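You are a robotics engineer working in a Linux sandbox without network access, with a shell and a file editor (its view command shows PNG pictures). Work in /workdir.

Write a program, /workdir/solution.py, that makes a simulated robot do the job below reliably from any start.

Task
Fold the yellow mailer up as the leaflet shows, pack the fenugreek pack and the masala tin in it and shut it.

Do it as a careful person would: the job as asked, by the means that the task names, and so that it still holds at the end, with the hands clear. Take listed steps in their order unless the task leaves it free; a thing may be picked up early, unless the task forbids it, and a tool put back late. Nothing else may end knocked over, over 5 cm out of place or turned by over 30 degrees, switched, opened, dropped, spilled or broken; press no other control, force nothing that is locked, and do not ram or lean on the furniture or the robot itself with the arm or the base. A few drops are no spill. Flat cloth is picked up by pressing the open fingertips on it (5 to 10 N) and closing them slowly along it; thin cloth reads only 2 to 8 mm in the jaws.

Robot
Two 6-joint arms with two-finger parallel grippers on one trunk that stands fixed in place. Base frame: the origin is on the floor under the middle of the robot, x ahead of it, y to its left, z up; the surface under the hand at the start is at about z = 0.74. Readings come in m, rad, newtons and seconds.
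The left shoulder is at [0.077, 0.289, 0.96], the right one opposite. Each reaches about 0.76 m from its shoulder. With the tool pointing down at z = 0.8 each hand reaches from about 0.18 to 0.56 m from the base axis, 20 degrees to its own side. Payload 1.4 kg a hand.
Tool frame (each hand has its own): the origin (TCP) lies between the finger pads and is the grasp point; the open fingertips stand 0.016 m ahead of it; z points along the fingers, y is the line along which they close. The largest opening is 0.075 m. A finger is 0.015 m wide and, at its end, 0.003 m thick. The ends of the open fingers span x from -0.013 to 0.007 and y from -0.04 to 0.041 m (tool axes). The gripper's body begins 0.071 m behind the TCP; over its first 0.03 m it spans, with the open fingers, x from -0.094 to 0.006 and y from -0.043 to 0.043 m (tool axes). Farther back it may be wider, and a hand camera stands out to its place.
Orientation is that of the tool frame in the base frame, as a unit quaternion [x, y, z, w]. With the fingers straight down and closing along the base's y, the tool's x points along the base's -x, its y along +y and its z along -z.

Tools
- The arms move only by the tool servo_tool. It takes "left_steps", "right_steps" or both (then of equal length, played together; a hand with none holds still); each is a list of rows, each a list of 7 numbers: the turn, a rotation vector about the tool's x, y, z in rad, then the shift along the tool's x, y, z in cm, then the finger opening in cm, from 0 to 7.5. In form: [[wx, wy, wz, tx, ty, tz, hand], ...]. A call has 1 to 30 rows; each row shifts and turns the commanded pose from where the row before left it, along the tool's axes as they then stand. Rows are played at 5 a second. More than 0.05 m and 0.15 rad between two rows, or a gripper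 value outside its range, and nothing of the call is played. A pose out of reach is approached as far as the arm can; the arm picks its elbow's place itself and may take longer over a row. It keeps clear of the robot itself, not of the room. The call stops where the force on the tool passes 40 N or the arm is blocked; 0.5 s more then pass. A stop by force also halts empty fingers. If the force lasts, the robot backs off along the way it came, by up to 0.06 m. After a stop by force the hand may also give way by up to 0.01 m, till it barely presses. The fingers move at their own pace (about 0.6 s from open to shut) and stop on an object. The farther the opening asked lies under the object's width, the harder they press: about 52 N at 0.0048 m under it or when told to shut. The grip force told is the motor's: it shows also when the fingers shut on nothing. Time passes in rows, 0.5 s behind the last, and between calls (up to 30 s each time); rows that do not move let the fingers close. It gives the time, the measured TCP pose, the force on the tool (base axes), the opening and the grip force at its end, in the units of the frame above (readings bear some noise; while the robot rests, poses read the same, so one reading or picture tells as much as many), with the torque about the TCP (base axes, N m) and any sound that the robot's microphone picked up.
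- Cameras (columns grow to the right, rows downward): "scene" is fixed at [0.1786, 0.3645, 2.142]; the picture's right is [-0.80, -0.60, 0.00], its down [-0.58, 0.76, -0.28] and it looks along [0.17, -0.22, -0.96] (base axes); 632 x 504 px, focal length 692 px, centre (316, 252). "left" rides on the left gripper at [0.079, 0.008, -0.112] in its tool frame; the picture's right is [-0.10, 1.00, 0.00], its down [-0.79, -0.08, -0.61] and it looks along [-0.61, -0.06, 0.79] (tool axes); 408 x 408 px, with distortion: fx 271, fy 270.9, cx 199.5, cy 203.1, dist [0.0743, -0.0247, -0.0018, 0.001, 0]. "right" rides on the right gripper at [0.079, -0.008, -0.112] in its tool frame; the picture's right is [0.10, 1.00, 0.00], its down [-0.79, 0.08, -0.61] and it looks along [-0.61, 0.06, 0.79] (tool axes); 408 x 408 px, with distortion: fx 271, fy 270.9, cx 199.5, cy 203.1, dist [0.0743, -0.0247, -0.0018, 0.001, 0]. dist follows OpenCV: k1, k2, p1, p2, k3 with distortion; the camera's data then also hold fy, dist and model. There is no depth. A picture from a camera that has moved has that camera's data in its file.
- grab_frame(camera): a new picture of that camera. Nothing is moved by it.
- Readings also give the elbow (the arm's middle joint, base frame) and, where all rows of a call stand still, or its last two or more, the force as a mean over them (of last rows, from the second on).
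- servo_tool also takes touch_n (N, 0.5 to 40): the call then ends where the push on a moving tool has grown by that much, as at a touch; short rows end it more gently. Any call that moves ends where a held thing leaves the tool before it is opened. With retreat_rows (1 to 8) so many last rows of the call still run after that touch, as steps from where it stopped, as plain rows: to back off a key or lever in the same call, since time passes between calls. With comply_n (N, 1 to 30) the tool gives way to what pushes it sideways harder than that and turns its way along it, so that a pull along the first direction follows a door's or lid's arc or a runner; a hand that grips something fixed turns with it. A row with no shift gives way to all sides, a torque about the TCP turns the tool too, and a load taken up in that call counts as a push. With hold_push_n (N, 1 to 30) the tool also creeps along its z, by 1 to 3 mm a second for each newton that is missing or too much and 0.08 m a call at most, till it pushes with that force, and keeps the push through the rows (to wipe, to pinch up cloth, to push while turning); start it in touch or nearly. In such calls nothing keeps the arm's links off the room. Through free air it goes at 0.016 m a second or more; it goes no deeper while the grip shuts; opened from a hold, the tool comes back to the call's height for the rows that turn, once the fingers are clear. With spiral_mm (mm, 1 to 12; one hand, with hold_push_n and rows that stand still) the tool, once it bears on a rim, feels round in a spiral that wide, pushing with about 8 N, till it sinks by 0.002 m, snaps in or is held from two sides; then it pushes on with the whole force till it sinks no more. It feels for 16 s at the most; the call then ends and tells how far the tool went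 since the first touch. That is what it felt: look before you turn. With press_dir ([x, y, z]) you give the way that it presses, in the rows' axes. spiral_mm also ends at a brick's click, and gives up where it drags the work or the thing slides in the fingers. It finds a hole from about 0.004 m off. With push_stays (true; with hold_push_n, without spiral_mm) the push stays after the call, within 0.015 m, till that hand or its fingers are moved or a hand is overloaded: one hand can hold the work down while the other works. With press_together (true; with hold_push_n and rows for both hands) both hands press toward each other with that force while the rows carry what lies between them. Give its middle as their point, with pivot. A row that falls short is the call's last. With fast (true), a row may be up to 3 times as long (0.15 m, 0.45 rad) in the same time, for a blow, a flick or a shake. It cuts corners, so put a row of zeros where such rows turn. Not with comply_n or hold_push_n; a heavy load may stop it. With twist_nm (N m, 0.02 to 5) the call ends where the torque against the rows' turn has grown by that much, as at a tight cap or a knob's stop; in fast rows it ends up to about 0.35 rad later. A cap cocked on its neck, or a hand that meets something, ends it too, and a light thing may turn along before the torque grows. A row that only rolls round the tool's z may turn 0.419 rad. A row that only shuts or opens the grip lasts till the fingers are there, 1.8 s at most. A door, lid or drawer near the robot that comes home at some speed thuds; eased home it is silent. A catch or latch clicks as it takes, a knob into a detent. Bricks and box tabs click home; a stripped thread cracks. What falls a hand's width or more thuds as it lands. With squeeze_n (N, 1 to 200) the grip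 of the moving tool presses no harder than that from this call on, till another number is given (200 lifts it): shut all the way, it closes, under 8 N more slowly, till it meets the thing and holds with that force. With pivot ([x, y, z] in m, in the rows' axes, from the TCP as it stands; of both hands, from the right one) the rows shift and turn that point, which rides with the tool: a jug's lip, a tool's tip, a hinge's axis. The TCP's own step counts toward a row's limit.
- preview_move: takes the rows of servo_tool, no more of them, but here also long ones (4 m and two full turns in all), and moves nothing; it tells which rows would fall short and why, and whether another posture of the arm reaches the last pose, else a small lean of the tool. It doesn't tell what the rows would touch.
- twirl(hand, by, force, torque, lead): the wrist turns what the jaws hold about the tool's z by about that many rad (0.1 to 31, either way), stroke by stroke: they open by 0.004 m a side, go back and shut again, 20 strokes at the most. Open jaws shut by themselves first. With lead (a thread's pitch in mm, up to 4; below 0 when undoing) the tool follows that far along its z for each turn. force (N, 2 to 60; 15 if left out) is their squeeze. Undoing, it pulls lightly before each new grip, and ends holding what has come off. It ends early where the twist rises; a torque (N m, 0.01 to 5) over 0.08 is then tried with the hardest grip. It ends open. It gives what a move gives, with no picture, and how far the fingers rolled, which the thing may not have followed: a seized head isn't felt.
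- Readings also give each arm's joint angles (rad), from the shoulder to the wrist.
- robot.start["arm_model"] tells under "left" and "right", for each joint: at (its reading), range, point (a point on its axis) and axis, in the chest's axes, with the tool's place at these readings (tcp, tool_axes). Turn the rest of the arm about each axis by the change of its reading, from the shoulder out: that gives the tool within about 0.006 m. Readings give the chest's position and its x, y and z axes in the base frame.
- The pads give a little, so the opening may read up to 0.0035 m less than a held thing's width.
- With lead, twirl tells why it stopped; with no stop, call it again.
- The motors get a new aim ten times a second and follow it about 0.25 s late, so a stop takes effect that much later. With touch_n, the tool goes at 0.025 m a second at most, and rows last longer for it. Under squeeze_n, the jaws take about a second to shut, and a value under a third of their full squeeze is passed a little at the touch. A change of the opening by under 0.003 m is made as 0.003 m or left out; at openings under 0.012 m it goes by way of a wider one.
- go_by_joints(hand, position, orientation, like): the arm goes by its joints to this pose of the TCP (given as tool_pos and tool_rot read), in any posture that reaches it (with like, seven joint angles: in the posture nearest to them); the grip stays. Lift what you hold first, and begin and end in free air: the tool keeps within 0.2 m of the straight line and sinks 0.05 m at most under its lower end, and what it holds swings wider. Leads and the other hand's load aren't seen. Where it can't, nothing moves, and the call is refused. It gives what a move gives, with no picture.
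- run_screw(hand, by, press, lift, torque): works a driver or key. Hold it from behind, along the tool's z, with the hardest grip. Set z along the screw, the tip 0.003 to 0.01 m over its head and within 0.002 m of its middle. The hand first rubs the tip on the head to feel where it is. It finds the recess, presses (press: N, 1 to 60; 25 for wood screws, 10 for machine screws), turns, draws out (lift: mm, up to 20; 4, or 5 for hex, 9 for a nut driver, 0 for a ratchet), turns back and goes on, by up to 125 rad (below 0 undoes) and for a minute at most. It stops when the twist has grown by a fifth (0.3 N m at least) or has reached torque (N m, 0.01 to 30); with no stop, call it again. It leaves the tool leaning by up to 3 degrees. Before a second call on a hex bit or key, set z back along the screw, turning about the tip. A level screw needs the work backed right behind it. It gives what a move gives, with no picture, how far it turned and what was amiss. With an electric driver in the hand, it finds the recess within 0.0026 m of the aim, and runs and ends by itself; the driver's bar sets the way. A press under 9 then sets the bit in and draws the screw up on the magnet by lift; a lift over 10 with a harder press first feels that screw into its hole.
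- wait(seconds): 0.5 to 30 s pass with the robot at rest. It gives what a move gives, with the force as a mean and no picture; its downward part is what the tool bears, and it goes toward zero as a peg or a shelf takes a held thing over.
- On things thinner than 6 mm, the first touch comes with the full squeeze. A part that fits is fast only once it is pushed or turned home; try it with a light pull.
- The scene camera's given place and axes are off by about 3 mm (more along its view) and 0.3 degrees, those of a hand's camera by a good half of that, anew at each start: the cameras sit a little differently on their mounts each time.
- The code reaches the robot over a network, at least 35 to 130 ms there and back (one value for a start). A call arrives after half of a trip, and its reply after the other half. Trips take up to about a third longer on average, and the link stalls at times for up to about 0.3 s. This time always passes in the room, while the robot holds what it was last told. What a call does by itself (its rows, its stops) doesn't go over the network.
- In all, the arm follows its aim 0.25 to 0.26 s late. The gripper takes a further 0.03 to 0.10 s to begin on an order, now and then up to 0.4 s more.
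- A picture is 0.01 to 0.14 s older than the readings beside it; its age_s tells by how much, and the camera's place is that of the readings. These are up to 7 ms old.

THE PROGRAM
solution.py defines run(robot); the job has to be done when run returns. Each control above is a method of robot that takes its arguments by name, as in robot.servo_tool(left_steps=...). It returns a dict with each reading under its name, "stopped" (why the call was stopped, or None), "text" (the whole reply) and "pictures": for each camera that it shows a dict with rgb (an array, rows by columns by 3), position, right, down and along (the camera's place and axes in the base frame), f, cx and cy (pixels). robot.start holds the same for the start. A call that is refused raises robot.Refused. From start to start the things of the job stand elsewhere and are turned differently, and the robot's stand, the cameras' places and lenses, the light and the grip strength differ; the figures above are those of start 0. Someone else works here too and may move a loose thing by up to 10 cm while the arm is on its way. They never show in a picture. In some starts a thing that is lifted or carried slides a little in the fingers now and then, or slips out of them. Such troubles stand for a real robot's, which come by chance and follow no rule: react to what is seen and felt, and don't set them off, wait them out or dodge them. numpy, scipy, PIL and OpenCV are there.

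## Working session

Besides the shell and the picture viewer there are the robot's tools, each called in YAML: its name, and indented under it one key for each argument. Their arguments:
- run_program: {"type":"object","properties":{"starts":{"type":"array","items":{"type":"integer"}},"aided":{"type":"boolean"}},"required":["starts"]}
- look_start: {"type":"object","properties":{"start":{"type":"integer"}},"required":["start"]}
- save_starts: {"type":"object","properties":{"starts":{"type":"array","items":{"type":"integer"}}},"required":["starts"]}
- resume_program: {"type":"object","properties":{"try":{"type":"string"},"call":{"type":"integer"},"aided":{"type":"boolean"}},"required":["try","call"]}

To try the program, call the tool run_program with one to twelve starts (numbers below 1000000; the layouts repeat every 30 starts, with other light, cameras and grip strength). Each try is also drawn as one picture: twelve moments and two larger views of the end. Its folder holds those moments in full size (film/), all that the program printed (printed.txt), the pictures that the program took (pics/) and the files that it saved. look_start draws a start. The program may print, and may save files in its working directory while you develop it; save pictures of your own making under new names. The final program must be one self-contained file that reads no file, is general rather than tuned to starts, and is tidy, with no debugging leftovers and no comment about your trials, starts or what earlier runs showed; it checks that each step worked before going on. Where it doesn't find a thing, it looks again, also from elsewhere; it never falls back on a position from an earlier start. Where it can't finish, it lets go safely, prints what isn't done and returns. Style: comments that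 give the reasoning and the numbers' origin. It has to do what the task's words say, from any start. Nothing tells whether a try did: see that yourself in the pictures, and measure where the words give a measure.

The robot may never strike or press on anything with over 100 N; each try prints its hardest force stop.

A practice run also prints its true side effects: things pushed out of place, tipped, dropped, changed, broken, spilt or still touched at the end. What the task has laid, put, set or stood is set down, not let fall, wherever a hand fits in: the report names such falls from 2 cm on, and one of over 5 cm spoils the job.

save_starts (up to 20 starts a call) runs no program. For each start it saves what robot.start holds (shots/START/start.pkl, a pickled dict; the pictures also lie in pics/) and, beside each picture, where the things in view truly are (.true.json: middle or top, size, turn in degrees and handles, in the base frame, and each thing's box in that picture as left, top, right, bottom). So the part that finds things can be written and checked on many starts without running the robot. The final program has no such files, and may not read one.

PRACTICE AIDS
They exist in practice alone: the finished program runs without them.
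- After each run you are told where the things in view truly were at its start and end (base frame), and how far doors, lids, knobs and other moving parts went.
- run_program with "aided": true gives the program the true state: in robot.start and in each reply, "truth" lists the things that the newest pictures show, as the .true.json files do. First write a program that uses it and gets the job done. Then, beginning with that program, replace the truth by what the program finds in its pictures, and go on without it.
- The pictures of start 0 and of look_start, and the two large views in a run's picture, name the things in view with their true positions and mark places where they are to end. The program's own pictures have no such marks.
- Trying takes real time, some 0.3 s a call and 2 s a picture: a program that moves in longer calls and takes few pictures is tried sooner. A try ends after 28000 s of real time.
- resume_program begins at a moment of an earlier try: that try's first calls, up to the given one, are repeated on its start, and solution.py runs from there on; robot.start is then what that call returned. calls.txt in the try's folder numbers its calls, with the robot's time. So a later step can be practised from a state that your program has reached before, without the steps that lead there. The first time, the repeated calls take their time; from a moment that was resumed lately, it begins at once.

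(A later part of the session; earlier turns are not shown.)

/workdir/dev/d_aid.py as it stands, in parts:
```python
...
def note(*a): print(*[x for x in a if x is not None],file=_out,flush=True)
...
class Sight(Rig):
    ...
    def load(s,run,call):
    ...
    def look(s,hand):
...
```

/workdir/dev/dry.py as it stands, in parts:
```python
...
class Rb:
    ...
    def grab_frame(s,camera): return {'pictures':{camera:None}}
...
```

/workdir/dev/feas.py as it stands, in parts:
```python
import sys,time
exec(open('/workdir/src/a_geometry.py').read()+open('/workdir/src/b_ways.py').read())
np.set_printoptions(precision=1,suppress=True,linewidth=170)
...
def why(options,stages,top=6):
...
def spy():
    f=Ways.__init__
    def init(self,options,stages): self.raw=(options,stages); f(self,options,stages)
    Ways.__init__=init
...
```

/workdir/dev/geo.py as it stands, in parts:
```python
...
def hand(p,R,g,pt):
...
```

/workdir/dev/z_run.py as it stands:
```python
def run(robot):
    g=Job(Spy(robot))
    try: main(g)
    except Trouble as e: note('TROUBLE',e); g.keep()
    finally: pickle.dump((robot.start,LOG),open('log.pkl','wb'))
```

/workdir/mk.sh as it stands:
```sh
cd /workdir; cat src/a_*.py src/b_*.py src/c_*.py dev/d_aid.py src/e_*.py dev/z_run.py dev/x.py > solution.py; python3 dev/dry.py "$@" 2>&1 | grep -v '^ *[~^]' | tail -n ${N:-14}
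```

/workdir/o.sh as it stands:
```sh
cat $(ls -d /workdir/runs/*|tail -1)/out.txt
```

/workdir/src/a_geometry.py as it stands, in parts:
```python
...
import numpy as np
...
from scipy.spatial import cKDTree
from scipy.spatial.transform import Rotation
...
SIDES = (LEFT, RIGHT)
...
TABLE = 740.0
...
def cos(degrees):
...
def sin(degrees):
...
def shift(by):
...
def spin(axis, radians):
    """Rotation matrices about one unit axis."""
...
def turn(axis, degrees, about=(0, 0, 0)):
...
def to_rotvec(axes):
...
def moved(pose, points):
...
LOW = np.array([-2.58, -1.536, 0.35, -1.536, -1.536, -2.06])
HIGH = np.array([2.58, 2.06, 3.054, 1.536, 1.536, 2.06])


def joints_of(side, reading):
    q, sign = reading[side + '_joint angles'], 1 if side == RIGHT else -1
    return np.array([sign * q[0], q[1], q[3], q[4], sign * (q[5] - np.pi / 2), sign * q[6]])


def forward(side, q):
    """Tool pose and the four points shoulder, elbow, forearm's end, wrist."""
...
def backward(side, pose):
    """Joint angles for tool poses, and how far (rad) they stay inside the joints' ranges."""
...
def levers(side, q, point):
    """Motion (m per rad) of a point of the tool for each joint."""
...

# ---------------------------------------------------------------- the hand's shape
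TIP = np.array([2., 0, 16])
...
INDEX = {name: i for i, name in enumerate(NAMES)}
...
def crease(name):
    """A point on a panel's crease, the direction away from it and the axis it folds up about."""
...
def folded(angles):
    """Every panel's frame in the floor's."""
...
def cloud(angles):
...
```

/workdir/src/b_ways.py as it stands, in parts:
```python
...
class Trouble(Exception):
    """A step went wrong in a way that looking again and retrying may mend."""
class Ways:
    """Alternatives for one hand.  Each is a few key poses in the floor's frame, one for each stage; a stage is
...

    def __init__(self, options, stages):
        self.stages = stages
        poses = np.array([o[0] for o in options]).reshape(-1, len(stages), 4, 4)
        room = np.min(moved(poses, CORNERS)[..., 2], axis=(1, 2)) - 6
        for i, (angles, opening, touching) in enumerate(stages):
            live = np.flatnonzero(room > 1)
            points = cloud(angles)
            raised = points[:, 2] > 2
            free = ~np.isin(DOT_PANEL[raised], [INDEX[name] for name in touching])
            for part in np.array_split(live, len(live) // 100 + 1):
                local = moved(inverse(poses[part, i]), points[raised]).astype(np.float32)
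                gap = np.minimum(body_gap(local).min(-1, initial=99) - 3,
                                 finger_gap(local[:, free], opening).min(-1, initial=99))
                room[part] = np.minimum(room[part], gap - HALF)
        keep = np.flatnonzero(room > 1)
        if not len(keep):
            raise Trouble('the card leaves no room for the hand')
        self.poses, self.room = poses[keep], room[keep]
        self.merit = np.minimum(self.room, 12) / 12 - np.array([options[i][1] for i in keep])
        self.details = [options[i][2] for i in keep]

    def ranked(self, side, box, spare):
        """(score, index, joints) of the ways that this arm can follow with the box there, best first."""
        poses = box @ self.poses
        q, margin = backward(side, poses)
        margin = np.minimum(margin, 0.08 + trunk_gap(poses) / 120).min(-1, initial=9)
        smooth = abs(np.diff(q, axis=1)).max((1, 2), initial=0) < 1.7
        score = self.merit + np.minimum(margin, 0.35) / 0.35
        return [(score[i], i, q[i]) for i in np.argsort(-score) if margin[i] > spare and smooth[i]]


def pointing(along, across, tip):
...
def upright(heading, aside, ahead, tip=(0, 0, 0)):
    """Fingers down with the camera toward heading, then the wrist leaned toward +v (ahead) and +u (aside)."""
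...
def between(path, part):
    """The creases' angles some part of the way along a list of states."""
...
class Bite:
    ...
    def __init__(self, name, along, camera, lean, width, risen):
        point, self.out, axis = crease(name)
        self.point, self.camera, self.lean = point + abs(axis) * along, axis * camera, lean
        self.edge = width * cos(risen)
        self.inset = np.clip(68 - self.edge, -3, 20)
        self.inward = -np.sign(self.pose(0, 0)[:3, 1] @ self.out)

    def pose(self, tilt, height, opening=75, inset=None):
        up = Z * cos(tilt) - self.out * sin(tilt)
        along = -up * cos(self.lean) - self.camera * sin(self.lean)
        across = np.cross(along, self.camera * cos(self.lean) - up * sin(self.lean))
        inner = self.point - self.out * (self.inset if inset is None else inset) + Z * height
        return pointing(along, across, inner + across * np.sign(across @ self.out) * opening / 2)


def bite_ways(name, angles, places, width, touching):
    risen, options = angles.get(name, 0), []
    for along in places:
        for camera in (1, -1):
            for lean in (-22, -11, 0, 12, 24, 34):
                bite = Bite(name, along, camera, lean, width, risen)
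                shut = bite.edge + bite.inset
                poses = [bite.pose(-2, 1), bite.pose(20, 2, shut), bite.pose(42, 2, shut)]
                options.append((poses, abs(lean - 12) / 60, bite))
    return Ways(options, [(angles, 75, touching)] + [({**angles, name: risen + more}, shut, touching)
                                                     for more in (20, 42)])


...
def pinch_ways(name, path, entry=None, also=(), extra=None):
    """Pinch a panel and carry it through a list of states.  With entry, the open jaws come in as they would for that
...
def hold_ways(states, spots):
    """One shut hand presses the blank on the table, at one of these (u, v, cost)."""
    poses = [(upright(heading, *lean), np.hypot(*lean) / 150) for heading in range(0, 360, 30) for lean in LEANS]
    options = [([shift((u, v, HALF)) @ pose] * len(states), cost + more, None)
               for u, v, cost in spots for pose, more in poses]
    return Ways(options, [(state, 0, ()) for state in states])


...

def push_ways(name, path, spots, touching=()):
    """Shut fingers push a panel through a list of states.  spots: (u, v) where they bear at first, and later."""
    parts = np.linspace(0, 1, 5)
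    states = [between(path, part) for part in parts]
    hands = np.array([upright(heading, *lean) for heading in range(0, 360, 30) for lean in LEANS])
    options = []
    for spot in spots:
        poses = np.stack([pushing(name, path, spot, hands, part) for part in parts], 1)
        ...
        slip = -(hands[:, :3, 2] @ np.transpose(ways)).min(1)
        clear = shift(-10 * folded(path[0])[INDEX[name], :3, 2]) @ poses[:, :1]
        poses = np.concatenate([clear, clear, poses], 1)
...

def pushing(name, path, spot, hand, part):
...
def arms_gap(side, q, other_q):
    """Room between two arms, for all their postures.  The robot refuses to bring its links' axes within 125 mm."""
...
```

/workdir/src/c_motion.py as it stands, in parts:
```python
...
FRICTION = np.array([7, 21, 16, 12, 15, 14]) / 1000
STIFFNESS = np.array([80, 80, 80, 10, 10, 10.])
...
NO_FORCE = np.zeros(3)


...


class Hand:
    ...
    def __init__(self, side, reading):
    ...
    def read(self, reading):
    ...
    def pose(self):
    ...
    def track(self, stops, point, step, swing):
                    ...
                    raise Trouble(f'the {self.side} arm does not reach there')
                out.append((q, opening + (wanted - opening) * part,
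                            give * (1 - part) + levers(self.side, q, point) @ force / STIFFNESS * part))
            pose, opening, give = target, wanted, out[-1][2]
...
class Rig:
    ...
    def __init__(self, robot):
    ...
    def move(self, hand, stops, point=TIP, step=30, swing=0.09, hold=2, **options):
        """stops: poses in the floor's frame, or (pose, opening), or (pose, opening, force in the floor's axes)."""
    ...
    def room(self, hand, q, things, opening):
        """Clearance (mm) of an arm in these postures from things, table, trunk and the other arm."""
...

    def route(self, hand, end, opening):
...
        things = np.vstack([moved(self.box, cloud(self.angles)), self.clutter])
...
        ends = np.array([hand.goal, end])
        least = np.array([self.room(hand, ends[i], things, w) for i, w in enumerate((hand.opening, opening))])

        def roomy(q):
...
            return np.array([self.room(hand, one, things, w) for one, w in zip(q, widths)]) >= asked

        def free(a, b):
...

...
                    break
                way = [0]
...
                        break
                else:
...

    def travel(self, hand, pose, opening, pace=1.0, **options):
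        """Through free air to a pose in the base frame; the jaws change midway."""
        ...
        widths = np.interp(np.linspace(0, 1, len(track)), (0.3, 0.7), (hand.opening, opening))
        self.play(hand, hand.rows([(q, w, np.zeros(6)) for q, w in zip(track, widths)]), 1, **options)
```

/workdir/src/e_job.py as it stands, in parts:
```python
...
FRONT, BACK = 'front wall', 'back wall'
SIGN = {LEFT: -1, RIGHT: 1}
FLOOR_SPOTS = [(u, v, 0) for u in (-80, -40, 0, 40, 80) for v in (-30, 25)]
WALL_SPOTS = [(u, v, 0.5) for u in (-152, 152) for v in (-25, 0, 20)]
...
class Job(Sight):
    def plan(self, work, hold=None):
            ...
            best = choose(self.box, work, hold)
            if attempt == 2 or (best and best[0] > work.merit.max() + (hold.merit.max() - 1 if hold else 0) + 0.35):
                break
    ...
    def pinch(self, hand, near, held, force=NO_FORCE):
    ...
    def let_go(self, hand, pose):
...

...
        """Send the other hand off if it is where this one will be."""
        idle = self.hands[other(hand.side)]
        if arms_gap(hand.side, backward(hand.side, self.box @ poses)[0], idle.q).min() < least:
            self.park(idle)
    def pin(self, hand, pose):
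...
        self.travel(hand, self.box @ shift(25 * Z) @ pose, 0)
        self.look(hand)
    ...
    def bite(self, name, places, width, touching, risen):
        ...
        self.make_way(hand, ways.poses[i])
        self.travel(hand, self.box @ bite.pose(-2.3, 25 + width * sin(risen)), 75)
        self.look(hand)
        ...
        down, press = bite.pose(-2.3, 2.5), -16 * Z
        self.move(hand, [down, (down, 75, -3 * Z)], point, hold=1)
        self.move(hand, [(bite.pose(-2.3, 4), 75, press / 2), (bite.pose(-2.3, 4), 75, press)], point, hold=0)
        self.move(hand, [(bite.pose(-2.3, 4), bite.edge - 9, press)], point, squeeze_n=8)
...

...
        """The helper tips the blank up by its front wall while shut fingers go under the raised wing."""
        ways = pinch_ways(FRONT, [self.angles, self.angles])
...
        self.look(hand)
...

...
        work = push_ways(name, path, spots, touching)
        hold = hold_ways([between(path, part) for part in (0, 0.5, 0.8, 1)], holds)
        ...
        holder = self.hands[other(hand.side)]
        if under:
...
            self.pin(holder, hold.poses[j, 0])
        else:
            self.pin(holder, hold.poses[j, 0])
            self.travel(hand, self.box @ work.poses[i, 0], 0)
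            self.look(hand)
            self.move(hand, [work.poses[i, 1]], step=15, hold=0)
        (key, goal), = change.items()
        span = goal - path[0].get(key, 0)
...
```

```bash
cd /workdir; python3 - <<'E'
s=open('src/c_motion.py').read()
a=s.index('    def route(self'); b=s.index('    def travel(self')
new='''    def route(self, hand, end, opening):
        """Straight legs in joint space to a posture.  They may lead through postures that back off from either end
        and through others drawn at random.  The room asked for grows from what there is at the ends to 20 mm."""
        things = np.vstack([moved(self.box, cloud(self.angles)), self.clutter])
        things = np.vstack([things[things[:, 2] > TABLE + 4], (0, 0, 0)])
        ends = np.array([hand.goal, end])
        least = np.array([self.room(hand, ends[i], things, w) for i, w in enumerate((hand.opening, opening))])

        def roomy(q):
            far = joint_distance(q[:, None], ends)
            asked = np.minimum(20, (np.minimum(least * 0.7, least - 2) + 0.1 * far).min(-1))
            widths = np.interp(far[:, 0] / (far.sum(1) + 1e-6), (0.3, 0.7), (hand.opening, opening))
            return np.array([self.room(hand, one, things, w) for one, w in zip(q, widths)]) >= asked

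        def free(a, b):
            q = np.linspace(a, b, int(joint_distance(a, b) / 20) + 3)[1:-1]
            return all(roomy(q[i::4]).all() for i in (2, 0, 1, 3) if len(q) > i)

        poses, nodes, known = forward(hand.side, ends)[0], ends, {}
        vias = backward(hand.side, np.concatenate([backed for far in (40, 80, 130) for backed in
                                                   (shift(far * Z) @ poses, poses @ shift(-far * Z))]))[0]
        for spread in (50, 90, 130, 130):
            nodes = np.vstack([nodes, vias[roomy(vias)]])
            cost = joint_distance(nodes[:, None], nodes) + 60
            for _ in range(200):
                for (i, j), good in known.items():
                    cost[i, j] = cost[j, i] = cost[i, j] * good
                before = dijkstra(cost, indices=1, return_predecessors=True)[1]
                if before[0] < 0:
                    break
                way = [0]
                while way[-1] != 1:
                    way.append(before[way[-1]])
                for leg in zip(way, way[1:]):
                    if leg not in known:
                        known[leg] = free(*nodes[list(leg)])
                    if not known[leg]:
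                        break
                else:
                    return nodes[way[1:]]
            a, b = nodes[self.random.integers(len(nodes), size=(2, 30))]
            vias = a + (b - a) * self.random.random((30, 1)) + self.random.normal(0, spread, (30, 6)) / SWEEP
        raise Trouble(f'no free way for the {hand.side} arm')

'''
s=s[:a]+new+s[b:]
s=s.replace("NO_FORCE = np.zeros(3)\n","""SWEEP = np.array([350, 350, 300, 200, 170, 90])
NO_FORCE = np.zeros(3)


def joint_distance(a, b):
    return np.linalg.norm((a - b) * SWEEP, axis=-1)
""")
open('src/c_motion.py','w').write(s)
s=open('src/a_geometry.py').read()
s=s.replace("from scipy.spatial import cKDTree","from scipy.sparse.csgraph import dijkstra\nfrom scipy.spatial import cKDTree")
open('src/a_geometry.py','w').write(s)

s=open('src/e_job.py').read()
s=s.replace("""    def push(self, name, change, spots, holds, dwell, touching=(), spring=65):
        path = [dict(self.angles), {**self.angles, **change}]
""","""    def slip_under(self, hand, poses, helper):
        \"\"\"The helper tips the blank up by its front wall while shut fingers go under the raised wing.\"\"\"
        ways = pinch_ways(FRONT, [self.angles, self.angles])
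        tip = turn(X, 20, crease(FRONT)[0])
        busy = backward(hand.side, self.box @ poses)[0]
        found = [(score + min(arms_gap(hand.side, busy, q[2]).min(), 60) / 60, i)
                 for score, i, q in ways.ranked(helper.side, self.box, 0.08)
                 if backward(helper.side, self.box @ tip @ ways.poses[i, 2])[1] > 0.05
                 and arms_gap(hand.side, busy, q[2]).min() > 15]
        if not found:
            raise Trouble('no way to tip the blank up')
        grip = ways.poses[max(found)[1]]
        self.make_way(hand, poses)
        self.travel(hand, self.box @ shift(15 * Z) @ poses[0], 0)
        self.look(hand)
        self.travel(helper, self.box @ grip[0], 44)
        self.look(helper)
        self.pinch(helper, grip[1], grip[2])
        self.move(helper, [tip @ grip[2]], swing=0.06)
        note('lid', self.robot.grab_frame(camera='scene') and self.robot.things.get('lid'))
        self.move(hand, list(poses[:2]), step=15)
        self.move(helper, [turn(X, 6, crease(FRONT)[0]) @ grip[2]], swing=0.06)
        self.let_go(helper, turn(X, 6, crease(FRONT)[0]) @ grip[2])

    def push(self, name, change, spots, holds, dwell, touching=(), spring=65, under=None):
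        path = [{**self.angles, **(under or {})}, {**self.angles, **change}]
""")
s=s.replace("""        self.pin(holder, hold.poses[j, 0])
        self.travel(hand, self.box @ work.poses[i, 0], 0)
        self.look(hand)
        self.move(hand, [work.poses[i, 1]], step=15, hold=0)
""","""        if under:
            self.slip_under(hand, work.poses[i], holder)
            self.pin(holder, hold.poses[j, 0])
        else:
            self.pin(holder, hold.poses[j, 0])
            self.travel(hand, self.box @ work.poses[i, 0], 0)
            self.look(hand)
            self.move(hand, [work.poses[i, 1]], step=15, hold=0)
""")
s=s.replace("""        self.make_way(hand, pose[None])
        self.travel(hand, self.box @ shift(25""","""        self.make_way(hand, pose[None], 12)
        self.travel(hand, self.box @ shift(25""")
s=s.replace("def make_way(self, hand, poses):","def make_way(self, hand, poses, least=50):").replace("idle.q).min() < 50","idle.q).min() < least")
open('src/e_job.py','w').write(s)
E
cat > dev/x.py <<'E'
def expect(g,**k):
    if getattr(g,'dry',0): g.angles.update({a.replace('_',' '):v for a,v in k.items()}); g.robot.ang.update(g.angles)
def main(g):
    g.load(49,138); n='left wing'
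    g.push(n,{BACK:100},[((-118,198),(-108,198))],FLOOR_SPOTS,1,('lid',),55,{BACK:14}); expect(g,back_wall=45)
    g.push(n,{BACK:140},[((-112,198),)],FLOOR_SPOTS+WALL_SPOTS,30,('lid',)); expect(g,back_wall=80)
    for side in SIDES:
        for w,v in(('front',-92),('back',92)):
            n=f'{side} {w} ear'; g.push(n,{n:140},[((SIGN[side]*142,v),)],FLOOR_SPOTS,10); expect(g,**{n:78})
E
N=20 sh mk.sh
```

```text
drag [391.  66. -87.] [360.  80. -58.]
141 r 77 -69 40 F -2 3 0 w44 FW=79 RIW=27 LIW=27
plan 0.55 left room 4 [80 -30 1 h180 l15,5] [-118 205 3 h-147 l-42,20]
lid
plan 0.66 left room 15 [152 20 2 h-121 l29,-10] [-112 184 71 h180 l-42,20]
169 r 152 20 2 F -0 3 0 w3 BW=45
drag [360.  80. -58.] [360.  80. -82.]
181 r 77 -69 40 F -0 3 0 w44 BW=80
plan 1.91 left room 16 [80 -30 2 h-90 l-0,-10] [-142 -92 25 h-31 l-15,5]
plan 0.83 left room 3 [80 -30 2 h-90 l-0,-10] [-142 100 24 h-28 l-27,-25]
200 r 80 -30 2 F -2 3 0 w3 LFE=78
plan 1.60 right room 17 [-40 -30 2 h180 l-28,20] [142 -89 26 h-150 l15,-10]
214 l -40 -30 1 F 0 0 -0 w3 LBE=78
drag [360.  80. -82.] [375.  40. -70.]
227 r 77 -69 40 F -2 3 0 w44 RFE=78
plan 1.24 right room 5 [-40 -30 2 h-90 l-0,-10] [142 90 26 h180 l29,-10]
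dry ok 274 s sim, 15 s cpu
```

```bash
cd /workdir; sed -i 's/{BACK:14}/{BACK:22}/' dev/x.py; N=20 sh mk.sh
```

```text
drag [391.  66. -87.] [405.  80. -70.]
141 r 77 -69 40 F -2 3 0 w44 FW=79 RIW=27 LIW=27
plan 1.15 left room 13 [80 -30 1 h180 l15,5] [-118 207 5 h-115 l-45,5]
lid
plan 0.55 left room 15 [152 20 2 h-121 l29,-10] [-112 192 63 h180 l-45,5]
169 r 152 20 2 F -1 3 0 w3 BW=45
plan 1.91 left room 16 [80 -30 2 h-90 l-0,-10] [-142 -92 25 h-31 l-15,5]
181 r 80 -30 2 F -1 3 0 w3 BW=80
plan 0.72 left room 3 [80 -30 2 h-90 l-0,-10] [-142 100 24 h-28 l-27,-25]
193 r 80 -30 2 F -1 3 0 w3 LFE=78
plan 1.60 right room 17 [-40 -30 2 h180 l-28,20] [142 -89 26 h-150 l15,-10]
207 l -40 -30 1 F 0 0 -0 w3 LBE=78
plan 1.09 right room 5 [-40 -30 2 h-90 l-0,-10] [142 90 26 h180 l29,-10]
219 l -40 -30 1 F 0 0 -0 w3 RFE=78
dry ok 237 s sim, 10 s cpu
```

resume_program:
  try: "049_start19"
  call: 138
  aided: true

```text
start 19: the program ran to its end; ended at 409 s after 28 calls; force stops 0; side effects: none; picture: runs/051_start19/film.png
truly, at the start (base frame, m): yellow mailer middle [0.354, 0.083, 0.741], turned -92.0 degrees; fenugreek pack middle [0.507, -0.314, 0.758], turned -88.0 degrees; yellow mailer inside top [0.358, 0.083, 0.743], turned -92.0 degrees; masala tin middle [0.413, -0.318, 0.758], turned -88.0 degrees; yellow mailer front wall middle [0.261, 0.086, 0.741], turned to 0.0 degrees (shut 90.0, open 0.0); yellow mailer right front ear middle [0.258, -0.042, 0.741], turned to -0.0 degrees (shut 90.0, open 0.0); yellow mailer right outer wall middle [0.35, -0.052, 0.741], turned to 0.0 degrees (shut 90.0, open 0.0); yellow mailer left front ear middle [0.266, 0.213, 0.741], turned to -0.0 degrees (shut 90.0, open 0.0); yellow mailer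 right inner wall middle [0.348, -0.121, 0.741], turned to 0.0 degrees (shut 90.0, open 0.0); yellow mailer right wall top middle [0.349, -0.087, 0.741], turned to 0.0 degrees (shut 90.0, open 0.0); yellow mailer left outer wall middle [0.358, 0.218, 0.741], turned to 0.0 degrees (shut 90.0, open 0.0); yellow mailer back wall middle [0.447, 0.08, 0.741], turned to -0.0 degrees (shut 90.0, open 0.0); bamboo board middle [0.46, -0.316, 0.744], turned -88.0 degrees; yellow mailer right back ear middle [0.442, -0.047, 0.741], turned to 0.0 degrees (shut 90.0, open 0.0); yellow mailer left wall top middle [0.359, 0.253, 0.741], turned to 0.0 degrees (shut 90.0, open 0.0); yellow mailer left back ear middle [0.45, 0.208, 0.741], turned to 0.0 degrees (shut 90.0, open 0.0)
truly, at the end (base frame, m): yellow mailer middle [0.403, 0.078, 0.742], turned -70.0 degrees; fenugreek pack middle [0.507, -0.314, 0.758], turned -88.0 degrees; yellow mailer inside top [0.407, 0.079, 0.743], turned -70.0 degrees; masala tin middle [0.413, -0.318, 0.758], turned -88.0 degrees; yellow mailer right front ear middle [0.38, -0.066, 0.77], turned to -0.8 degrees (shut 90.0, open 0.0); yellow mailer right outer wall middle [0.449, -0.049, 0.742], turned to 0.0 degrees (shut 90.0, open 0.0); yellow mailer right wall top middle [0.461, -0.082, 0.742], turned to 0.0 degrees (shut 90.0, open 0.0); yellow mailer front wall middle [0.336, 0.054, 0.771], turned to 72.3 degrees (shut 90.0, open 0.0); yellow mailer left lid wing middle [0.538, 0.25, 0.741], turned to -0.0 degrees (shut 90.0, open 0.0); yellow mailer right inner wall middle [0.471, -0.111, 0.756], turned to 27.1 degrees (shut 90.0, open 0.0); yellow mailer right back ear middle [0.533, -0.011, 0.742], turned to 0.2 degrees (shut 90.0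, open 0.0); yellow mailer left back ear middle [0.446, 0.229, 0.742], turned to 0.0 degrees (shut 90.0, open 0.0); yellow mailer back wall middle [0.491, 0.11, 0.741], turned to -0.0 degrees (shut 90.0, open 0.0); yellow mailer lid middle [0.577, 0.141, 0.741], turned to 0.0 degrees (shut 90.0, open 0.0); yellow mailer tuck flap middle [0.659, 0.171, 0.742], turned to 0.2 degrees (shut 90.0, open 0.0); yellow mailer left front ear middle [0.293, 0.174, 0.77], turned to -0.8 degrees (shut 90.0, open 0.0)
truly, parts that move: yellow mailer front wall turns from 90 (shut) to 0 (open) degrees: 0 at the start, 0 to 79.4 on the way, 72.3 at the end; yellow mailer right front ear turns from 90 (shut) to 0 (open) degrees: -0 at the start, -0.8 to -0 on the way, -0.8 at the end; yellow mailer right outer wall turns from 90 (shut) to 0 (open) degrees: 0 at the start, 0 to 0.1 on the way, 0 at the end; yellow mailer left front ear turns from 90 (shut) to 0 (open) degrees: -0 at the start, -0.8 to -0 on the way, -0.8 at the end; yellow mailer right inner wall turns from 90 (shut) to 0 (open) degrees: 0 at the start, 0 to 27.1 on the way, 27.1 at the end; yellow mailer right wall top turns from 90 (shut) to 0 (open) degrees: 0 at the start, 0 to 0 on the way, 0 at the end; yellow mailer left outer wall turns from 90 (shut) to 0 (open) degrees: 0 at the start, 0 to 0 on the way, 0 at the end; yellow mailer back wall turns from 90 (shut) to 0 (open) degrees: -0 at the start, -0 to 0.4 on the way, -0 at the end
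```

```bash
cd /workdir; sh o.sh
```

```text
drag [391.  66. -87.] [405.  80. -70.]
140 look r [-0.6 -0.8 -0.8  3.7 -2.5  1. ] sd2.1 105/142
141 r 76 -71 42 F -1 0 1 w45 FW=79 RIW=27 LIW=27
142 r 76 -69 41 F -2 -1 5 w3 B(-0 -2 0)
143 r 81 -31 41 F 3 -4 2 w3 B(-10 14 17)
144 r 74 -72 87 F 1 1 0 w40 B(2 -2 0)
145 == t=369 [404.  77. -70.] B(2 -2 0)
plan 1.15 left room 13 [80 -30 1 h180 l15,5] [-118 207 5 h-115 l-45,5]
147 look l [-0.9  1.6  0.7 -0.6 -0.6 -0.9] sd1.5 151/171
149 look r [-0.2 -0.   0.6 -0.3  0.4 -0.7] sd2.7 45/79
150 r 77 -70 40 F -0 -0 1 w44 
151 r 79 -69 40 F -0 -2 3 w2 
152 r 78 -85 36 F -1 2 -1 w2 B(1 -5 0) FW=60
lid {'name': 'yellow mailer lid', 'centre': [0.574, 0.137, 0.742], 'moves': 'turns', 'axis': [0.34, -0.94, 0.0], 'pivot': [0.517, 0.117, 0.742], 'now': 0.0, 'shut_open': [90.0, 0.0]}
154 l -116 207 8 F 0 -0 2 w0 B(1 -5 0)
155 r 76 -73 40 F 1 -4 1 w2 tilt1 FW=72
156 r 73 -82 85 F 1 0 -1 w40 
159 look r [ 1.2 -0.3 -0.2 -0.2  5.2 -2.3] sd1.2 59/92
160 r 79 -32 4 F 1 -0 3 w0 
161 r 81 -32 1 F 1 -3 19 w0 
162 l -109 44 133 F 0 4 -0 w0 
164 l -142 207 89 F -1 -2 -0 w0 
165 r 79 -34 15 F 0 -0 -1 w0 
166 == t=409 [403.  78. -70.] 
TROUBLE the card leaves no room for the hand
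```

```bash
cd /workdir; cat > /tmp/lag.py <<'E'
import pickle,glob,sys
exec(open('/workdir/src/a_geometry.py').read())
np.set_printoptions(precision=1,suppress=True,linewidth=170)
for run,calls in((49,(91,92,93,94,95,120,123,143,145,146,158,160)),(50,(142,143,144,145,146,157)),(51,(161,))):
    d=glob.glob('/workdir/runs/%03d_*'%run)[0]
    for c in calls:
        try: st,hs,_=pickle.load(open(d+'/st/%d.pkl'%c,'rb'))
        except Exception as e: print(run,c,'none'); continue
        for h,v in hs.items():
            if abs(v['give']).max()>1e-4:
                A,B=forward(h,v['aim'])[0],forward(h,v['q'])[0]
                print(run,c,h[0],'lag',A[:3,3]-B[:3,3],'%.1f'%np.linalg.norm(A[:3,3]-B[:3,3]),'rot %.1f'%np.degrees(np.linalg.norm(to_rotvec(A[:3,:3].T@B[:3,:3]))),'dq',np.degrees(v['aim']-v['q']),'F',v['force'])
E
python3 /tmp/lag.py
```

```text
49 91 l lag [-12.6   4.3 -13.2] 18.8 rot 2.5 dq [ 0.2  1.9  1.4 -1.1 -0.9 -0.4] F [-0.6 -0.8  7.8]
49 92 l lag [-39.6   9.9 -26.2] 48.5 rot 7.9 dq [ 0.1  4.2  2.8  0.6 -2.1  0.9] F [ 0.3  0.1 18.1]
49 93 l lag [-40.   11.  -26.2] 49.1 rot 8.2 dq [-0.   4.2  2.8  0.7 -2.7  0.8] F [-0.9 -2.2 19.7]
49 94 l lag [-23.3   4.7 -23.8] 33.6 rot 5.1 dq [-0.7  4.2  1.5 -0.5 -1.5 -1.1] F [-2.1  1.2 18.4]
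49 95 l lag [ -5.  -18.5 -44.6] 48.5 rot 7.9 dq [-0.3  4.2  1.  -7.4  6.3 -3.2] F [-1.4  1.7 18.4]
49 120 r lag [-39.2 -26.2 -38.4] 60.8 rot 9.5 dq [-0.2  5.5  2.8  1.   1.9 -0.8] F [ 0.2 -1.4 19.4]
49 123 r lag [ -6.6  15.  -60.1] 62.3 rot 7.3 dq [ 0.2  5.8  0.4 -8.5 -4.9  3.8] F [-2.1 -2.4 18.6]
49 143 l lag [-28.3   3.7 -54.1] 61.1 rot 5.5 dq [-0.2  6.   3.  -3.6  1.1  1. ] F [-3.1  0.8 20.8]
49 145 l lag [-33.9   8.4 -33.7] 48.5 rot 6.7 dq [-0.4  3.4  2.8  0.4 -0.3 -1. ] F [ 1.9 -0.6 15.1]
49 146 l lag [-84.3  27.1 -63.1] 108.7 rot 19.5 dq [-0.6  4.7  3.5 11.3  1.8 -2.1] F [-0.3  0.5 17.4]
49 158 l lag [-32.9   8.8 -53.4] 63.3 rot 6.8 dq [ 0.4  6.1  2.9 -2.1  1.2  0.9] F [-1.2 -0.9 17.8]
49 160 l lag [-31.9   9.2 -33.9] 47.4 rot 6.2 dq [-0.4  3.2  3.1 -0.3 -0.8 -1.1] F [ 4.1 -0.7 15.1]
50 142 l lag [-26.    8.8 -31.9] 42.1 rot 5.8 dq [0.4 2.6 1.6 1.6 0.5 0.6] F [-1.8  0.2  6.5]
50 143 l lag [-94.5  25.5 -79.3] 126.0 rot 20.1 dq [0.6 7.  4.3 8.8 0.3 0.3] F [-2.2 -1.8 19. ]
50 144 l lag [-94.1  25.4 -79.2] 125.6 rot 20.0 dq [0.6 7.  4.3 8.6 0.3 0.3] F [-2.8 -0.6 20.3]
50 145 l lag [-75.8  23.8 -71.6] 107.0 rot 17.7 dq [-0.5  6.9  3.1  7.2 -1.1  1.3] F [-3.7  2.4 18.8]
50 146 l lag [-50.5   2.3 -77.8] 92.7 rot 13.6 dq [-0.4  6.4  2.2  3.4  8.  -1.8] F [-3.3  1.6 16.8]
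50 157 l lag [-26.7   9.5 -33.1] 43.6 rot 6.2 dq [ 0.1  2.8  1.4  1.9 -0.8  0.5] F [ 0.3 -1.6  6.9]
51 161 r lag [-21.3 -37.3 -64.1] 77.2 rot 11.0 dq [ 0.   6.4  2.6 -1.9  8.2  0.8] F [-1.9 -2.1 19.3]
```

```bash
cd /workdir; python3 - <<'E'
s=open('src/a_geometry.py').read()
s=s.replace("""def joints_of(""","""STIFFNESS = np.array([80, 80, 80, 10, 10, 10.])


def joints_of(""").replace("1.536, 1.536, 2.06])\n\n\nSTIFF","1.536, 1.536, 2.06])\nSTIFF")
s=s.replace("""# ---------------------------------------------------------------- the hand's shape""","""def softness(side, q):
    \"\"\"How far (degrees per N) the hand tips over when its fingertips press down.\"\"\"
    pose, at = forward(side, q)
    arms = (moved(pose, TIP)[..., None, :] - at) @ spin(Z, q[..., 0])
    ahead = (arms[..., :3, 0] / STIFFNESS[1:4]).sum(-1)
    aside = arms[..., 3, 1] * np.cos(q[..., 1:4].sum(-1)) / STIFFNESS[4]
    return np.degrees(np.hypot(ahead, aside) / 1000)


# ---------------------------------------------------------------- the hand's shape""")
open('src/a_geometry.py','w').write(s)
s=open('src/c_motion.py').read()
s=s.replace("STIFFNESS = np.array([80, 80, 80, 10, 10, 10.])\n","")
s=s.replace("""                out.append((q, opening + (wanted - opening) * part,
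                            give * (1 - part) + levers(self.side, q, point) @ force / STIFFNESS * part))""","""                share = min(1, 14 / (softness(self.side, q) * np.linalg.norm(force) + 1e-6))
                out.append((q, opening + (wanted - opening) * part,
                            give * (1 - part) + levers(self.side, q, point) @ force * share / STIFFNESS * part))""")
open('src/c_motion.py','w').write(s)
s=open('src/b_ways.py').read()
s=s.replace("def __init__(self, options, stages):\n        self.stages = stages","def __init__(self, options, stages, press=0):\n        self.stages, self.press = stages, press")
s=s.replace("""        score = self.merit + np.minimum(margin, 0.35) / 0.35
""","""        score = self.merit + np.minimum(margin, 0.35) / 0.35
        if self.press:
            score -= np.maximum(softness(side, q[:, 0]) * self.press - 8, 0) / 10
""")
s=s.replace("for more in (20, 42)])","for more in (20, 42)], 16)").replace("return Ways(options, [(state, 0, ()) for state in states])","return Ways(options, [(state, 0, ()) for state in states], 16)")
open('src/b_ways.py','w').write(s)
s=open('src/e_job.py').read()
a=s.index('    def slip_under'); b=s.index('    def push(')
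s=s[:a]+s[b:]
s=s.replace(", under=None):\n        path = [{**self.angles, **(under or {})},","):\n        path = [dict(self.angles),")
s=s.replace("""        if under:
            self.slip_under(hand, work.poses[i], holder)
            self.pin(holder, hold.poses[j, 0])
        else:
            self.pin(holder, hold.poses[j, 0])
            self.travel(hand, self.box @ work.poses[i, 0], 0)
            self.look(hand)
            self.move(hand, [work.poses[i, 1]], step=15, hold=0)
""","""        self.pin(holder, hold.poses[j, 0])
        self.travel(hand, self.box @ work.poses[i, 0], 0)
        self.look(hand)
        self.move(hand, [work.poses[i, 1]], step=15, hold=0)
""")
s=s.replace("""            if attempt == 2 or (best and best[0] > work.merit.max() + (hold.merit.max() - 1 if hold else 0) + 0.35):""","""            if attempt == 2 or (best and best[0] > work.merit.max() + (hold.merit.max() - 1.3 if hold else 0) + 0.5):""")
open('src/e_job.py','w').write(s)
E
cat > dev/x.py <<'E'
def expect(g,**k):
    if getattr(g,'dry',0): g.angles.update({a.replace('_',' '):v for a,v in k.items()}); g.robot.ang.update(g.angles)
def main(g):
    g.load(49,138); n='left wing'; g.loud=False
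    for i in range(3):
        if g.angles.get(n,0)>20: break
        g.bite(n,(199,),54,(n,),g.angles.get(n,0)); expect(g,left_wing=15+12*i)
    g.push(n,{BACK:100},[((-128,198),(-108,198))],FLOOR_SPOTS,1,('lid',),55); expect(g,back_wall=45)
    g.push(n,{BACK:140},[((-112,198),)],FLOOR_SPOTS+WALL_SPOTS,30,('lid',)); expect(g,back_wall=80)
    for side in SIDES:
        for w,v in(('front',-92),('back',92)):
            n=f'{side} {w} ear'; g.push(n,{n:140},[((SIGN[side]*142,v),)],FLOOR_SPOTS,10); expect(g,**{n:78})
E
N=24 sh mk.sh | grep -v ' F '
```

```text
drag [391.  66. -87.] [315. 120. -82.]
plan 1.93 left room 43 [-110 199 14 h-94 l20,-12]
plan 1.90 left room 43 [-108 199 14 h-94 l20,-12]
plan 0.74 left room 17 [80 -30 2 h0 l-0,-10] [-134 198 3 h-83 l-44,-10]
plan 0.26 left room 10 [152 0 2 h-118 l15,5] [-127 175 80 h0 l-15,5]
drag [315. 120. -82.] [360.  80. -82.]
plan 1.86 left room 19 [80 -30 2 h-90 l-0,-10] [-142 -90 26 h180 l-30,5]
drag [360.  80. -82.] [360. 120. -94.]
plan 0.61 left room 4 [80 -30 2 h-90 l-0,-10] [-142 100 24 h-0 l-14,-25]
plan 1.76 right room 14 [-40 -30 2 h-90 l-0,-10] [142 -89 26 h0 l45,5]
drag [360. 120. -94.] [375.  40. -70.]
plan 1.24 right room 5 [-40 -30 2 h-90 l-0,-10] [142 90 26 h180 l29,-10]
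dry ok 329 s sim, 23 s cpu
```

resume_program:
  try: "049_start19"
  call: 138
  aided: true

```text
start 19: the program ran to its end; ended at 471 s after 59 calls; force stops 0; side effects: none; picture: runs/052_start19/film.png
truly, at the start (base frame, m): yellow mailer middle [0.354, 0.083, 0.741], turned -92.0 degrees; fenugreek pack middle [0.507, -0.314, 0.758], turned -88.0 degrees; yellow mailer inside top [0.358, 0.083, 0.743], turned -92.0 degrees; masala tin middle [0.413, -0.318, 0.758], turned -88.0 degrees; yellow mailer front wall middle [0.261, 0.086, 0.741], turned to 0.0 degrees (shut 90.0, open 0.0); yellow mailer right front ear middle [0.258, -0.042, 0.741], turned to -0.0 degrees (shut 90.0, open 0.0); yellow mailer right outer wall middle [0.35, -0.052, 0.741], turned to 0.0 degrees (shut 90.0, open 0.0); yellow mailer left front ear middle [0.266, 0.213, 0.741], turned to -0.0 degrees (shut 90.0, open 0.0); yellow mailer right inner wall middle [0.348, -0.121, 0.741], turned to 0.0 degrees (shut 90.0, open 0.0); yellow mailer right wall top middle [0.349, -0.087, 0.741], turned to 0.0 degrees (shut 90.0, open 0.0); yellow mailer left outer wall middle [0.358, 0.218, 0.741], turned to 0.0 degrees (shut 90.0, open 0.0); yellow mailer back wall middle [0.447, 0.08, 0.741], turned to -0.0 degrees (shut 90.0, open 0.0); bamboo board middle [0.46, -0.316, 0.744], turned -88.0 degrees; yellow mailer right back ear middle [0.442, -0.047, 0.741], turned to 0.0 degrees (shut 90.0, open 0.0); yellow mailer left wall top middle [0.359, 0.253, 0.741], turned to 0.0 degrees (shut 90.0, open 0.0); yellow mailer left back ear middle [0.45, 0.208, 0.741], turned to 0.0 degrees (shut 90.0, open 0.0)
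truly, at the end (base frame, m): yellow mailer middle [0.318, 0.119, 0.742], turned -84.0 degrees; fenugreek pack middle [0.507, -0.314, 0.758], turned -88.0 degrees; yellow mailer inside top [0.322, 0.119, 0.743], turned -84.0 degrees; masala tin middle [0.413, -0.318, 0.758], turned -88.0 degrees; yellow mailer right front ear middle [0.261, -0.016, 0.77], turned to -0.8 degrees (shut 90.0, open 0.0); yellow mailer right outer wall middle [0.333, -0.016, 0.742], turned to 0.0 degrees (shut 90.0, open 0.0); yellow mailer front wall middle [0.247, 0.111, 0.771], turned to 71.6 degrees (shut 90.0, open 0.0); yellow mailer left lid wing middle [0.491, 0.25, 0.753], turned to 30.2 degrees (shut 90.0, open 0.0); yellow mailer right wall top middle [0.337, -0.05, 0.742], turned to 0.0 degrees (shut 90.0, open 0.0); yellow mailer right inner wall middle [0.34, -0.081, 0.756], turned to 26.9 degrees (shut 90.0, open 0.0); yellow mailer left back ear middle [0.396, 0.255, 0.742], turned to 0.1 degrees (shut 90.0, open 0.0); yellow mailer right back ear middle [0.423, 0.002, 0.742], turned to 0.1 degrees (shut 90.0, open 0.0); yellow mailer back wall middle [0.411, 0.129, 0.742], turned to 0.1 degrees (shut 90.0, open 0.0); yellow mailer lid middle [0.502, 0.139, 0.742], turned to -0.1 degrees (shut 90.0, open 0.0); yellow mailer left inner wall middle [0.297, 0.318, 0.756], turned to 27.1 degrees (shut 90.0, open 0.0); yellow mailer left wall top middle [0.3, 0.288, 0.742], turned to 0.4 degrees (shut 90.0, open 0.0)
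truly, parts that move: yellow mailer front wall turns from 90 (shut) to 0 (open) degrees: 0 at the start, 0 to 79.4 on the way, 71.6 at the end; yellow mailer right front ear turns from 90 (shut) to 0 (open) degrees: -0 at the start, -0.8 to -0 on the way, -0.8 at the end; yellow mailer right outer wall turns from 90 (shut) to 0 (open) degrees: 0 at the start, 0 to 0.1 on the way, 0 at the end; yellow mailer left front ear turns from 90 (shut) to 0 (open) degrees: -0 at the start, -0.8 to -0 on the way, -0.8 at the end; yellow mailer right inner wall turns from 90 (shut) to 0 (open) degrees: 0 at the start, 0 to 27.1 on the way, 26.9 at the end; yellow mailer right wall top turns from 90 (shut) to 0 (open) degrees: 0 at the start, 0 to 0 on the way, 0 at the end; yellow mailer left outer wall turns from 90 (shut) to 0 (open) degrees: 0 at the start, 0 to 0 on the way, 0 at the end; yellow mailer back wall turns from 90 (shut) to 0 (open) degrees: -0 at the start, -0.1 to 0.1 on the way, 0.1 at the end
```

```bash
cd /workdir; sh o.sh
```

```text
drag [391.  66. -87.] [315. 120. -82.]
141 look l [-1.3  0.5  1.7  0.9 -8.2 -1.9] sd3.5 85/109
142 l 38 -68 42 F 1 -1 2 w45 FW=79 RIW=27 LIW=27
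146 == t=369 [322. 118. -83.] B(3 7 -1)
plan 1.80 left room 43 [-110 199 14 h-94 l20,-12]
148 look l [0.4 0.5 0.2 1.8 8.  1.9] sd2.2 53/68
154 l -115 194 7 F -2 -3 18 w64 B(-2 0 1) LLW=13
155 l -107 195 21 F -3 -4 16 w46 B(-2 0 1) LLW=4
158 == t=395 [322. 117. -83.] 
plan 1.78 left room 43 [-110 199 14 h-94 l20,-12]
160 look l [ 0.3  0.2  0.1  1.9 -0.6  0.4] sd2.1 57/72
166 l -116 196 6 F -1 -2 17 w59 B(-2 0 1) LLW=16
167 l -110 197 22 F -3 -2 15 w50 B(-2 0 1) LLW=48
168 l -118 199 34 F -2 1 4 w74 B(-2 0 1) LLW=20
170 == t=419 [321. 118. -83.] 
plan 1.77 left room 43 [-107 199 14 h-94 l20,-12]
172 look l [-0.   0.1  0.   0.4 -0.9 -1.3] sd1.4 60/75
177 settle [[2,-2,-1],[0,2,3],[1,2,2],[1,2,1],[0,0,0]]
181 l -113 195 5 F -1 -3 16 w58 B(-3 0 1) LLW=33
182 l -107 196 20 F -3 -3 15 w47 B(-2 0 1) LLW=65
183 l -115 198 33 F -3 -2 4 w75 LLW=30
185 == t=446 [320. 118. -83.] 
plan 0.75 left room 22 [80 -30 2 h0 l-0,-10] [-139 198 3 h-106 l-44,-10]
187 look r [-0.7 -0.  -0.8  2.5 -2.9 -1.6] sd1.1 50/86
188 r 79 -33 6 F -0 -1 4 w8 FW=72
191 look l [-0.5 -0.2 -1.5 -2.2 -1.6  1.3] sd1.5 149/168
197 == t=471 [318. 119. -84.] 
TROUBLE the card leaves no room for the hand
```

```bash
cd /workdir; cat > /tmp/t.py <<'E'
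import pickle,glob,sys
exec(open('/workdir/src/a_geometry.py').read()+open('/workdir/src/b_ways.py').read())
np.set_printoptions(precision=1,suppress=True,linewidth=170)
path=[{'front wall':72,'left wing':30},{'front wall':72,'left wing':30,'back wall':100}]
for p in np.linspace(0,1,9):
    P=pushing('left wing',path,((-128,198),(-108,198)),upright(-120,-45,-10),p); print(moved(P,TIP),moved(folded(between(path,p))[INDEX['left wing']],[-146,198,0]))
E
python3 /tmp/t.py; sed -n '1,3p;$p' runs/052_start19/calls.txt; tail -14 runs/052_start19/calls.txt | cut -c1-150; python3 dev/show.py - 187 191 197
```

```text
[-133.9  198.    -0.6] [-138.8  198.    27. ]
[-125.9  196.2   22.9] [-138.8  188.9   55.9]
[-115.9  189.2   49.1] [-138.8  173.8   82.2]
[-115.7  175.3   75.9] [-138.8  153.4  104.5]
[-115.3  155.6   99.2] [-138.8  128.6  121.9]
[-113.2  128.7  118.9] [-138.8  100.6  133.5]
[-110.2   96.4  132. ] [-138.8   70.7  138.8]
[-109.3   65.4  136.5] [-138.8   40.5  137.5]
[-109.3   35.8  134.1] [-138.8   11.2  129.7]
1 2.2 s servo_tool
2 4.0 s servo_tool
3 4.1 s grab_frame
197 471.3 s grab_frame
184 445.6 s servo_tool
185 445.6 s grab_frame
186 450.2 s servo_tool
187 450.3 s grab_frame
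188 451.8 s servo_tool
189 453.4 s servo_tool
190 456.7 s servo_tool
191 456.8 s grab_frame
192 459.0 s servo_tool
193 465.3 s servo_tool
194 466.9 s wait
195 469.9 s servo_tool
196 471.3 s servo_tool
197 471.3 s grab_frame
```

View /workdir/v/a.png

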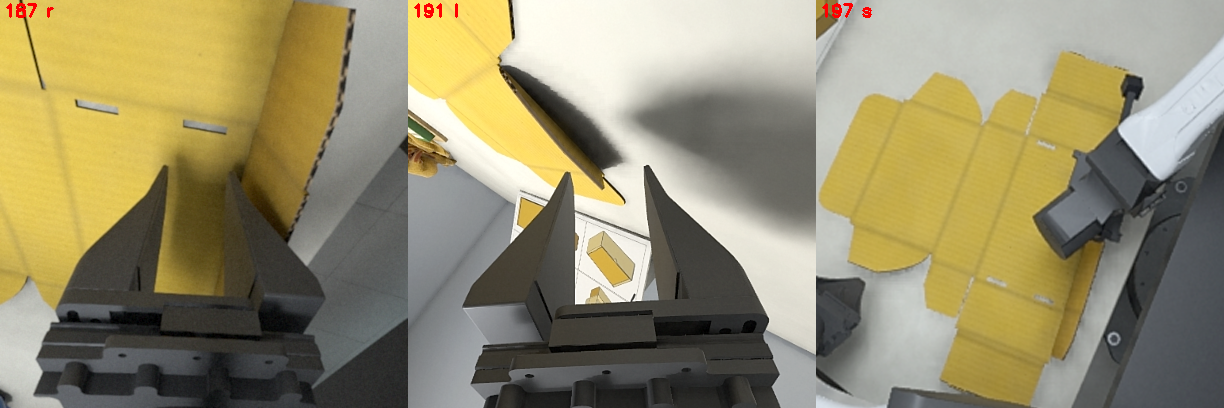

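```bash
cd /workdir; python3 - <<'E'
s=open('src/c_motion.py').read()
s=s.replace("def travel(self, hand, pose, opening, pace=1.0, **options):","def travel(self, hand, pose, opening, pace=1.0, squeeze=200):").replace("for q, w in zip(track, widths)]), 1, **options)","for q, w in zip(track, widths)]), 1, squeeze_n=squeeze)")
open('src/c_motion.py','w').write(s)
s=open('src/b_ways.py').read()
s=s.replace("def push_ways(name, path, spots, touching=()):","def push_ways(name, path, spots, touching=(), entry=None):")
s=s.replace("clear = shift(-10 * folded(path[0])[INDEX[name], :3, 2]) @ poses[:, :1]","clear = shift(-10 * folded(path[0])[INDEX[name], :3, 2] if entry is None else entry) @ poses[:, :1]")
s=s.replace("""        self.inset = np.clip(68 - self.edge, -3, 20)
""","""        self.inset = np.clip(68 - self.edge, -3, 6 + risen / 3)
        self.opening = min(75, self.edge + self.inset + 7)
""")
s=s.replace("def pose(self, tilt, height, opening=75, inset=None):","def pose(self, tilt, height, opening=None, inset=None):").replace("np.sign(across @ self.out) * opening / 2)","np.sign(across @ self.out) * (opening or self.opening) / 2)")
s=s.replace("[(angles, 75, touching)] + [({**angles, name: risen + more}","[(angles, bite.opening, touching)] + [({**angles, name: risen + more}")
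open('src/b_ways.py','w').write(s)
s=open('src/e_job.py').read()
s=s.replace("width * sin(risen)), 75)","width * sin(risen)), bite.opening)").replace("(down, 75, -3 * Z)","(down, None, -3 * Z)").replace("[(bite.pose(-2.3, 4), 75, press / 2), (bite.pose(-2.3, 4), 75, press)]","[(bite.pose(-2.3, 4), None, press / 2), (bite.pose(-2.3, 4), None, press)]")
s=s.replace("touching=(), spring=65):","touching=(), spring=65, entry=None):").replace("work = push_ways(name, path, spots, touching)","work = push_ways(name, path, spots, touching, entry)")
open('src/e_job.py','w').write(s)
E
cat > dev/x.py <<'E'
def expect(g,**k):
    if getattr(g,'dry',0): g.angles.update({a.replace('_',' '):v for a,v in k.items()}); g.robot.ang.update(g.angles)
def main(g):
    g.load(52,185); n='left wing'; g.loud=True
    g.push('lid',{BACK:100},[((-101,198),(-76,198))],FLOOR_SPOTS,1,(n,),55,-46*X); expect(g,back_wall=45)
    g.push('lid',{BACK:140},[((-76,190),)],FLOOR_SPOTS+WALL_SPOTS,30,(n,)); expect(g,back_wall=80)
    for side in SIDES:
        for w,v in(('front',-92),('back',92)):
            n=f'{side} {w} ear'; g.push(n,{n:140},[((SIGN[side]*142,v),)],FLOOR_SPOTS,10); expect(g,**{n:78})
E
N=24 sh mk.sh | grep -v ' F '
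```

```text
TROUBLE the card leaves no room for the hand 0 s sim, 0 s cpu
```

```bash
cd /workdir; cat > /tmp/t.py <<'E'
import sys; sys.path.insert(0,'/workdir/dev')
from feas import *
path=[{'front wall':72,'left wing':30},{'front wall':72,'left wing':30,'back wall':100}]
w=Ways.__new__(Ways); import feas
old=Ways.__init__
def init(self,*a):
    try: old2(self,*a)
    except Trouble: print(len(a[0])); why(a[0],a[1],3)
old2=[c.cell_contents for c in old.__closure__][0]; Ways.__init__=init
push_ways('lid',path,[((-101,198),(-76,198))],('left wing',),-46*X)
E
sed -i 's/def init(self,options,stages): self.raw=(options,stages); f(self,options,stages)/def init(self,*a): self.raw=a[:2]; f(self,*a)/' dev/feas.py; python3 /tmp/t.py | cut -c1-150 | head
```

```text
36
   31 13 13 -3b:lw 5b:f 4b:f 13 (((-101, 198), (-76, 198)), array([[ -0.1,  -0.7,   0.7, -11.1],
       [ -1. ,   0. ,  -0.1,   3.4],
       [  0.1,  -0.7,  -0.7,  11.1],
       [  0. ,   0. ,   0. ,   1. ]]))
   27 1T 1T -3b:lw 8 5b:f 19 (((-101, 198), (-76, 198)), array([[  0.6,   0.5,   0.7, -11.8],
       [  0.8,  -0.5,  -0.3,   3.8],
       [  0.1,   0.7,  -0.7,  10.3],
       [  0. ,   0. ,   0. ,   1. ]]))
   31 7f:lw 20 -4b:lw 1f:f 1b:f 9 (((-101, 198), (-76, 198)), array([[ -0.4,  -0.6,   0.7, -10.5],
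```

```bash
cd /workdir; python3 - <<'E'
s=open('dev/x.py').read()
s=s.replace("g.push('lid',{BACK:100},[((-101,198),(-76,198))],FLOOR_SPOTS,1,(n,),55,-46*X)","g.angles[n]=50; g.push(n,{BACK:100},[((-100,198),)],FLOOR_SPOTS,1,('lid',),55,-46*X)")
s=s.replace("g.push('lid',{BACK:140},[((-76,190),)],FLOOR_SPOTS+WALL_SPOTS,30,(n,))","g.push('lid',{BACK:140},[((-76,190),),((76,190),),((-76,150),),((76,150),)],FLOOR_SPOTS+WALL_SPOTS,30,(n,'right wing'))")
open('dev/x.py','w').write(s)
E
N=24 sh mk.sh | grep -v ' F '
```

```text
plan 0.75 left room 17 [80 -30 2 h0 l-0,-10] [-150 198 3 h-83 l-44,-10]
drag [320. 118. -83.] [330.  40. -70.]
plan 0.20 left room 7 [152 0 2 h-118 l15,5] [-76 169 74 h-44 l-42,20]
drag [330.  40. -70.] [390.  80. -82.]
plan 1.89 left room 16 [80 -30 2 h-90 l-0,-10] [-142 -90 25 h-30 l-15,-10]
TROUBLE the card leaves no room for the hand 146 s sim, 16 s cpu
```

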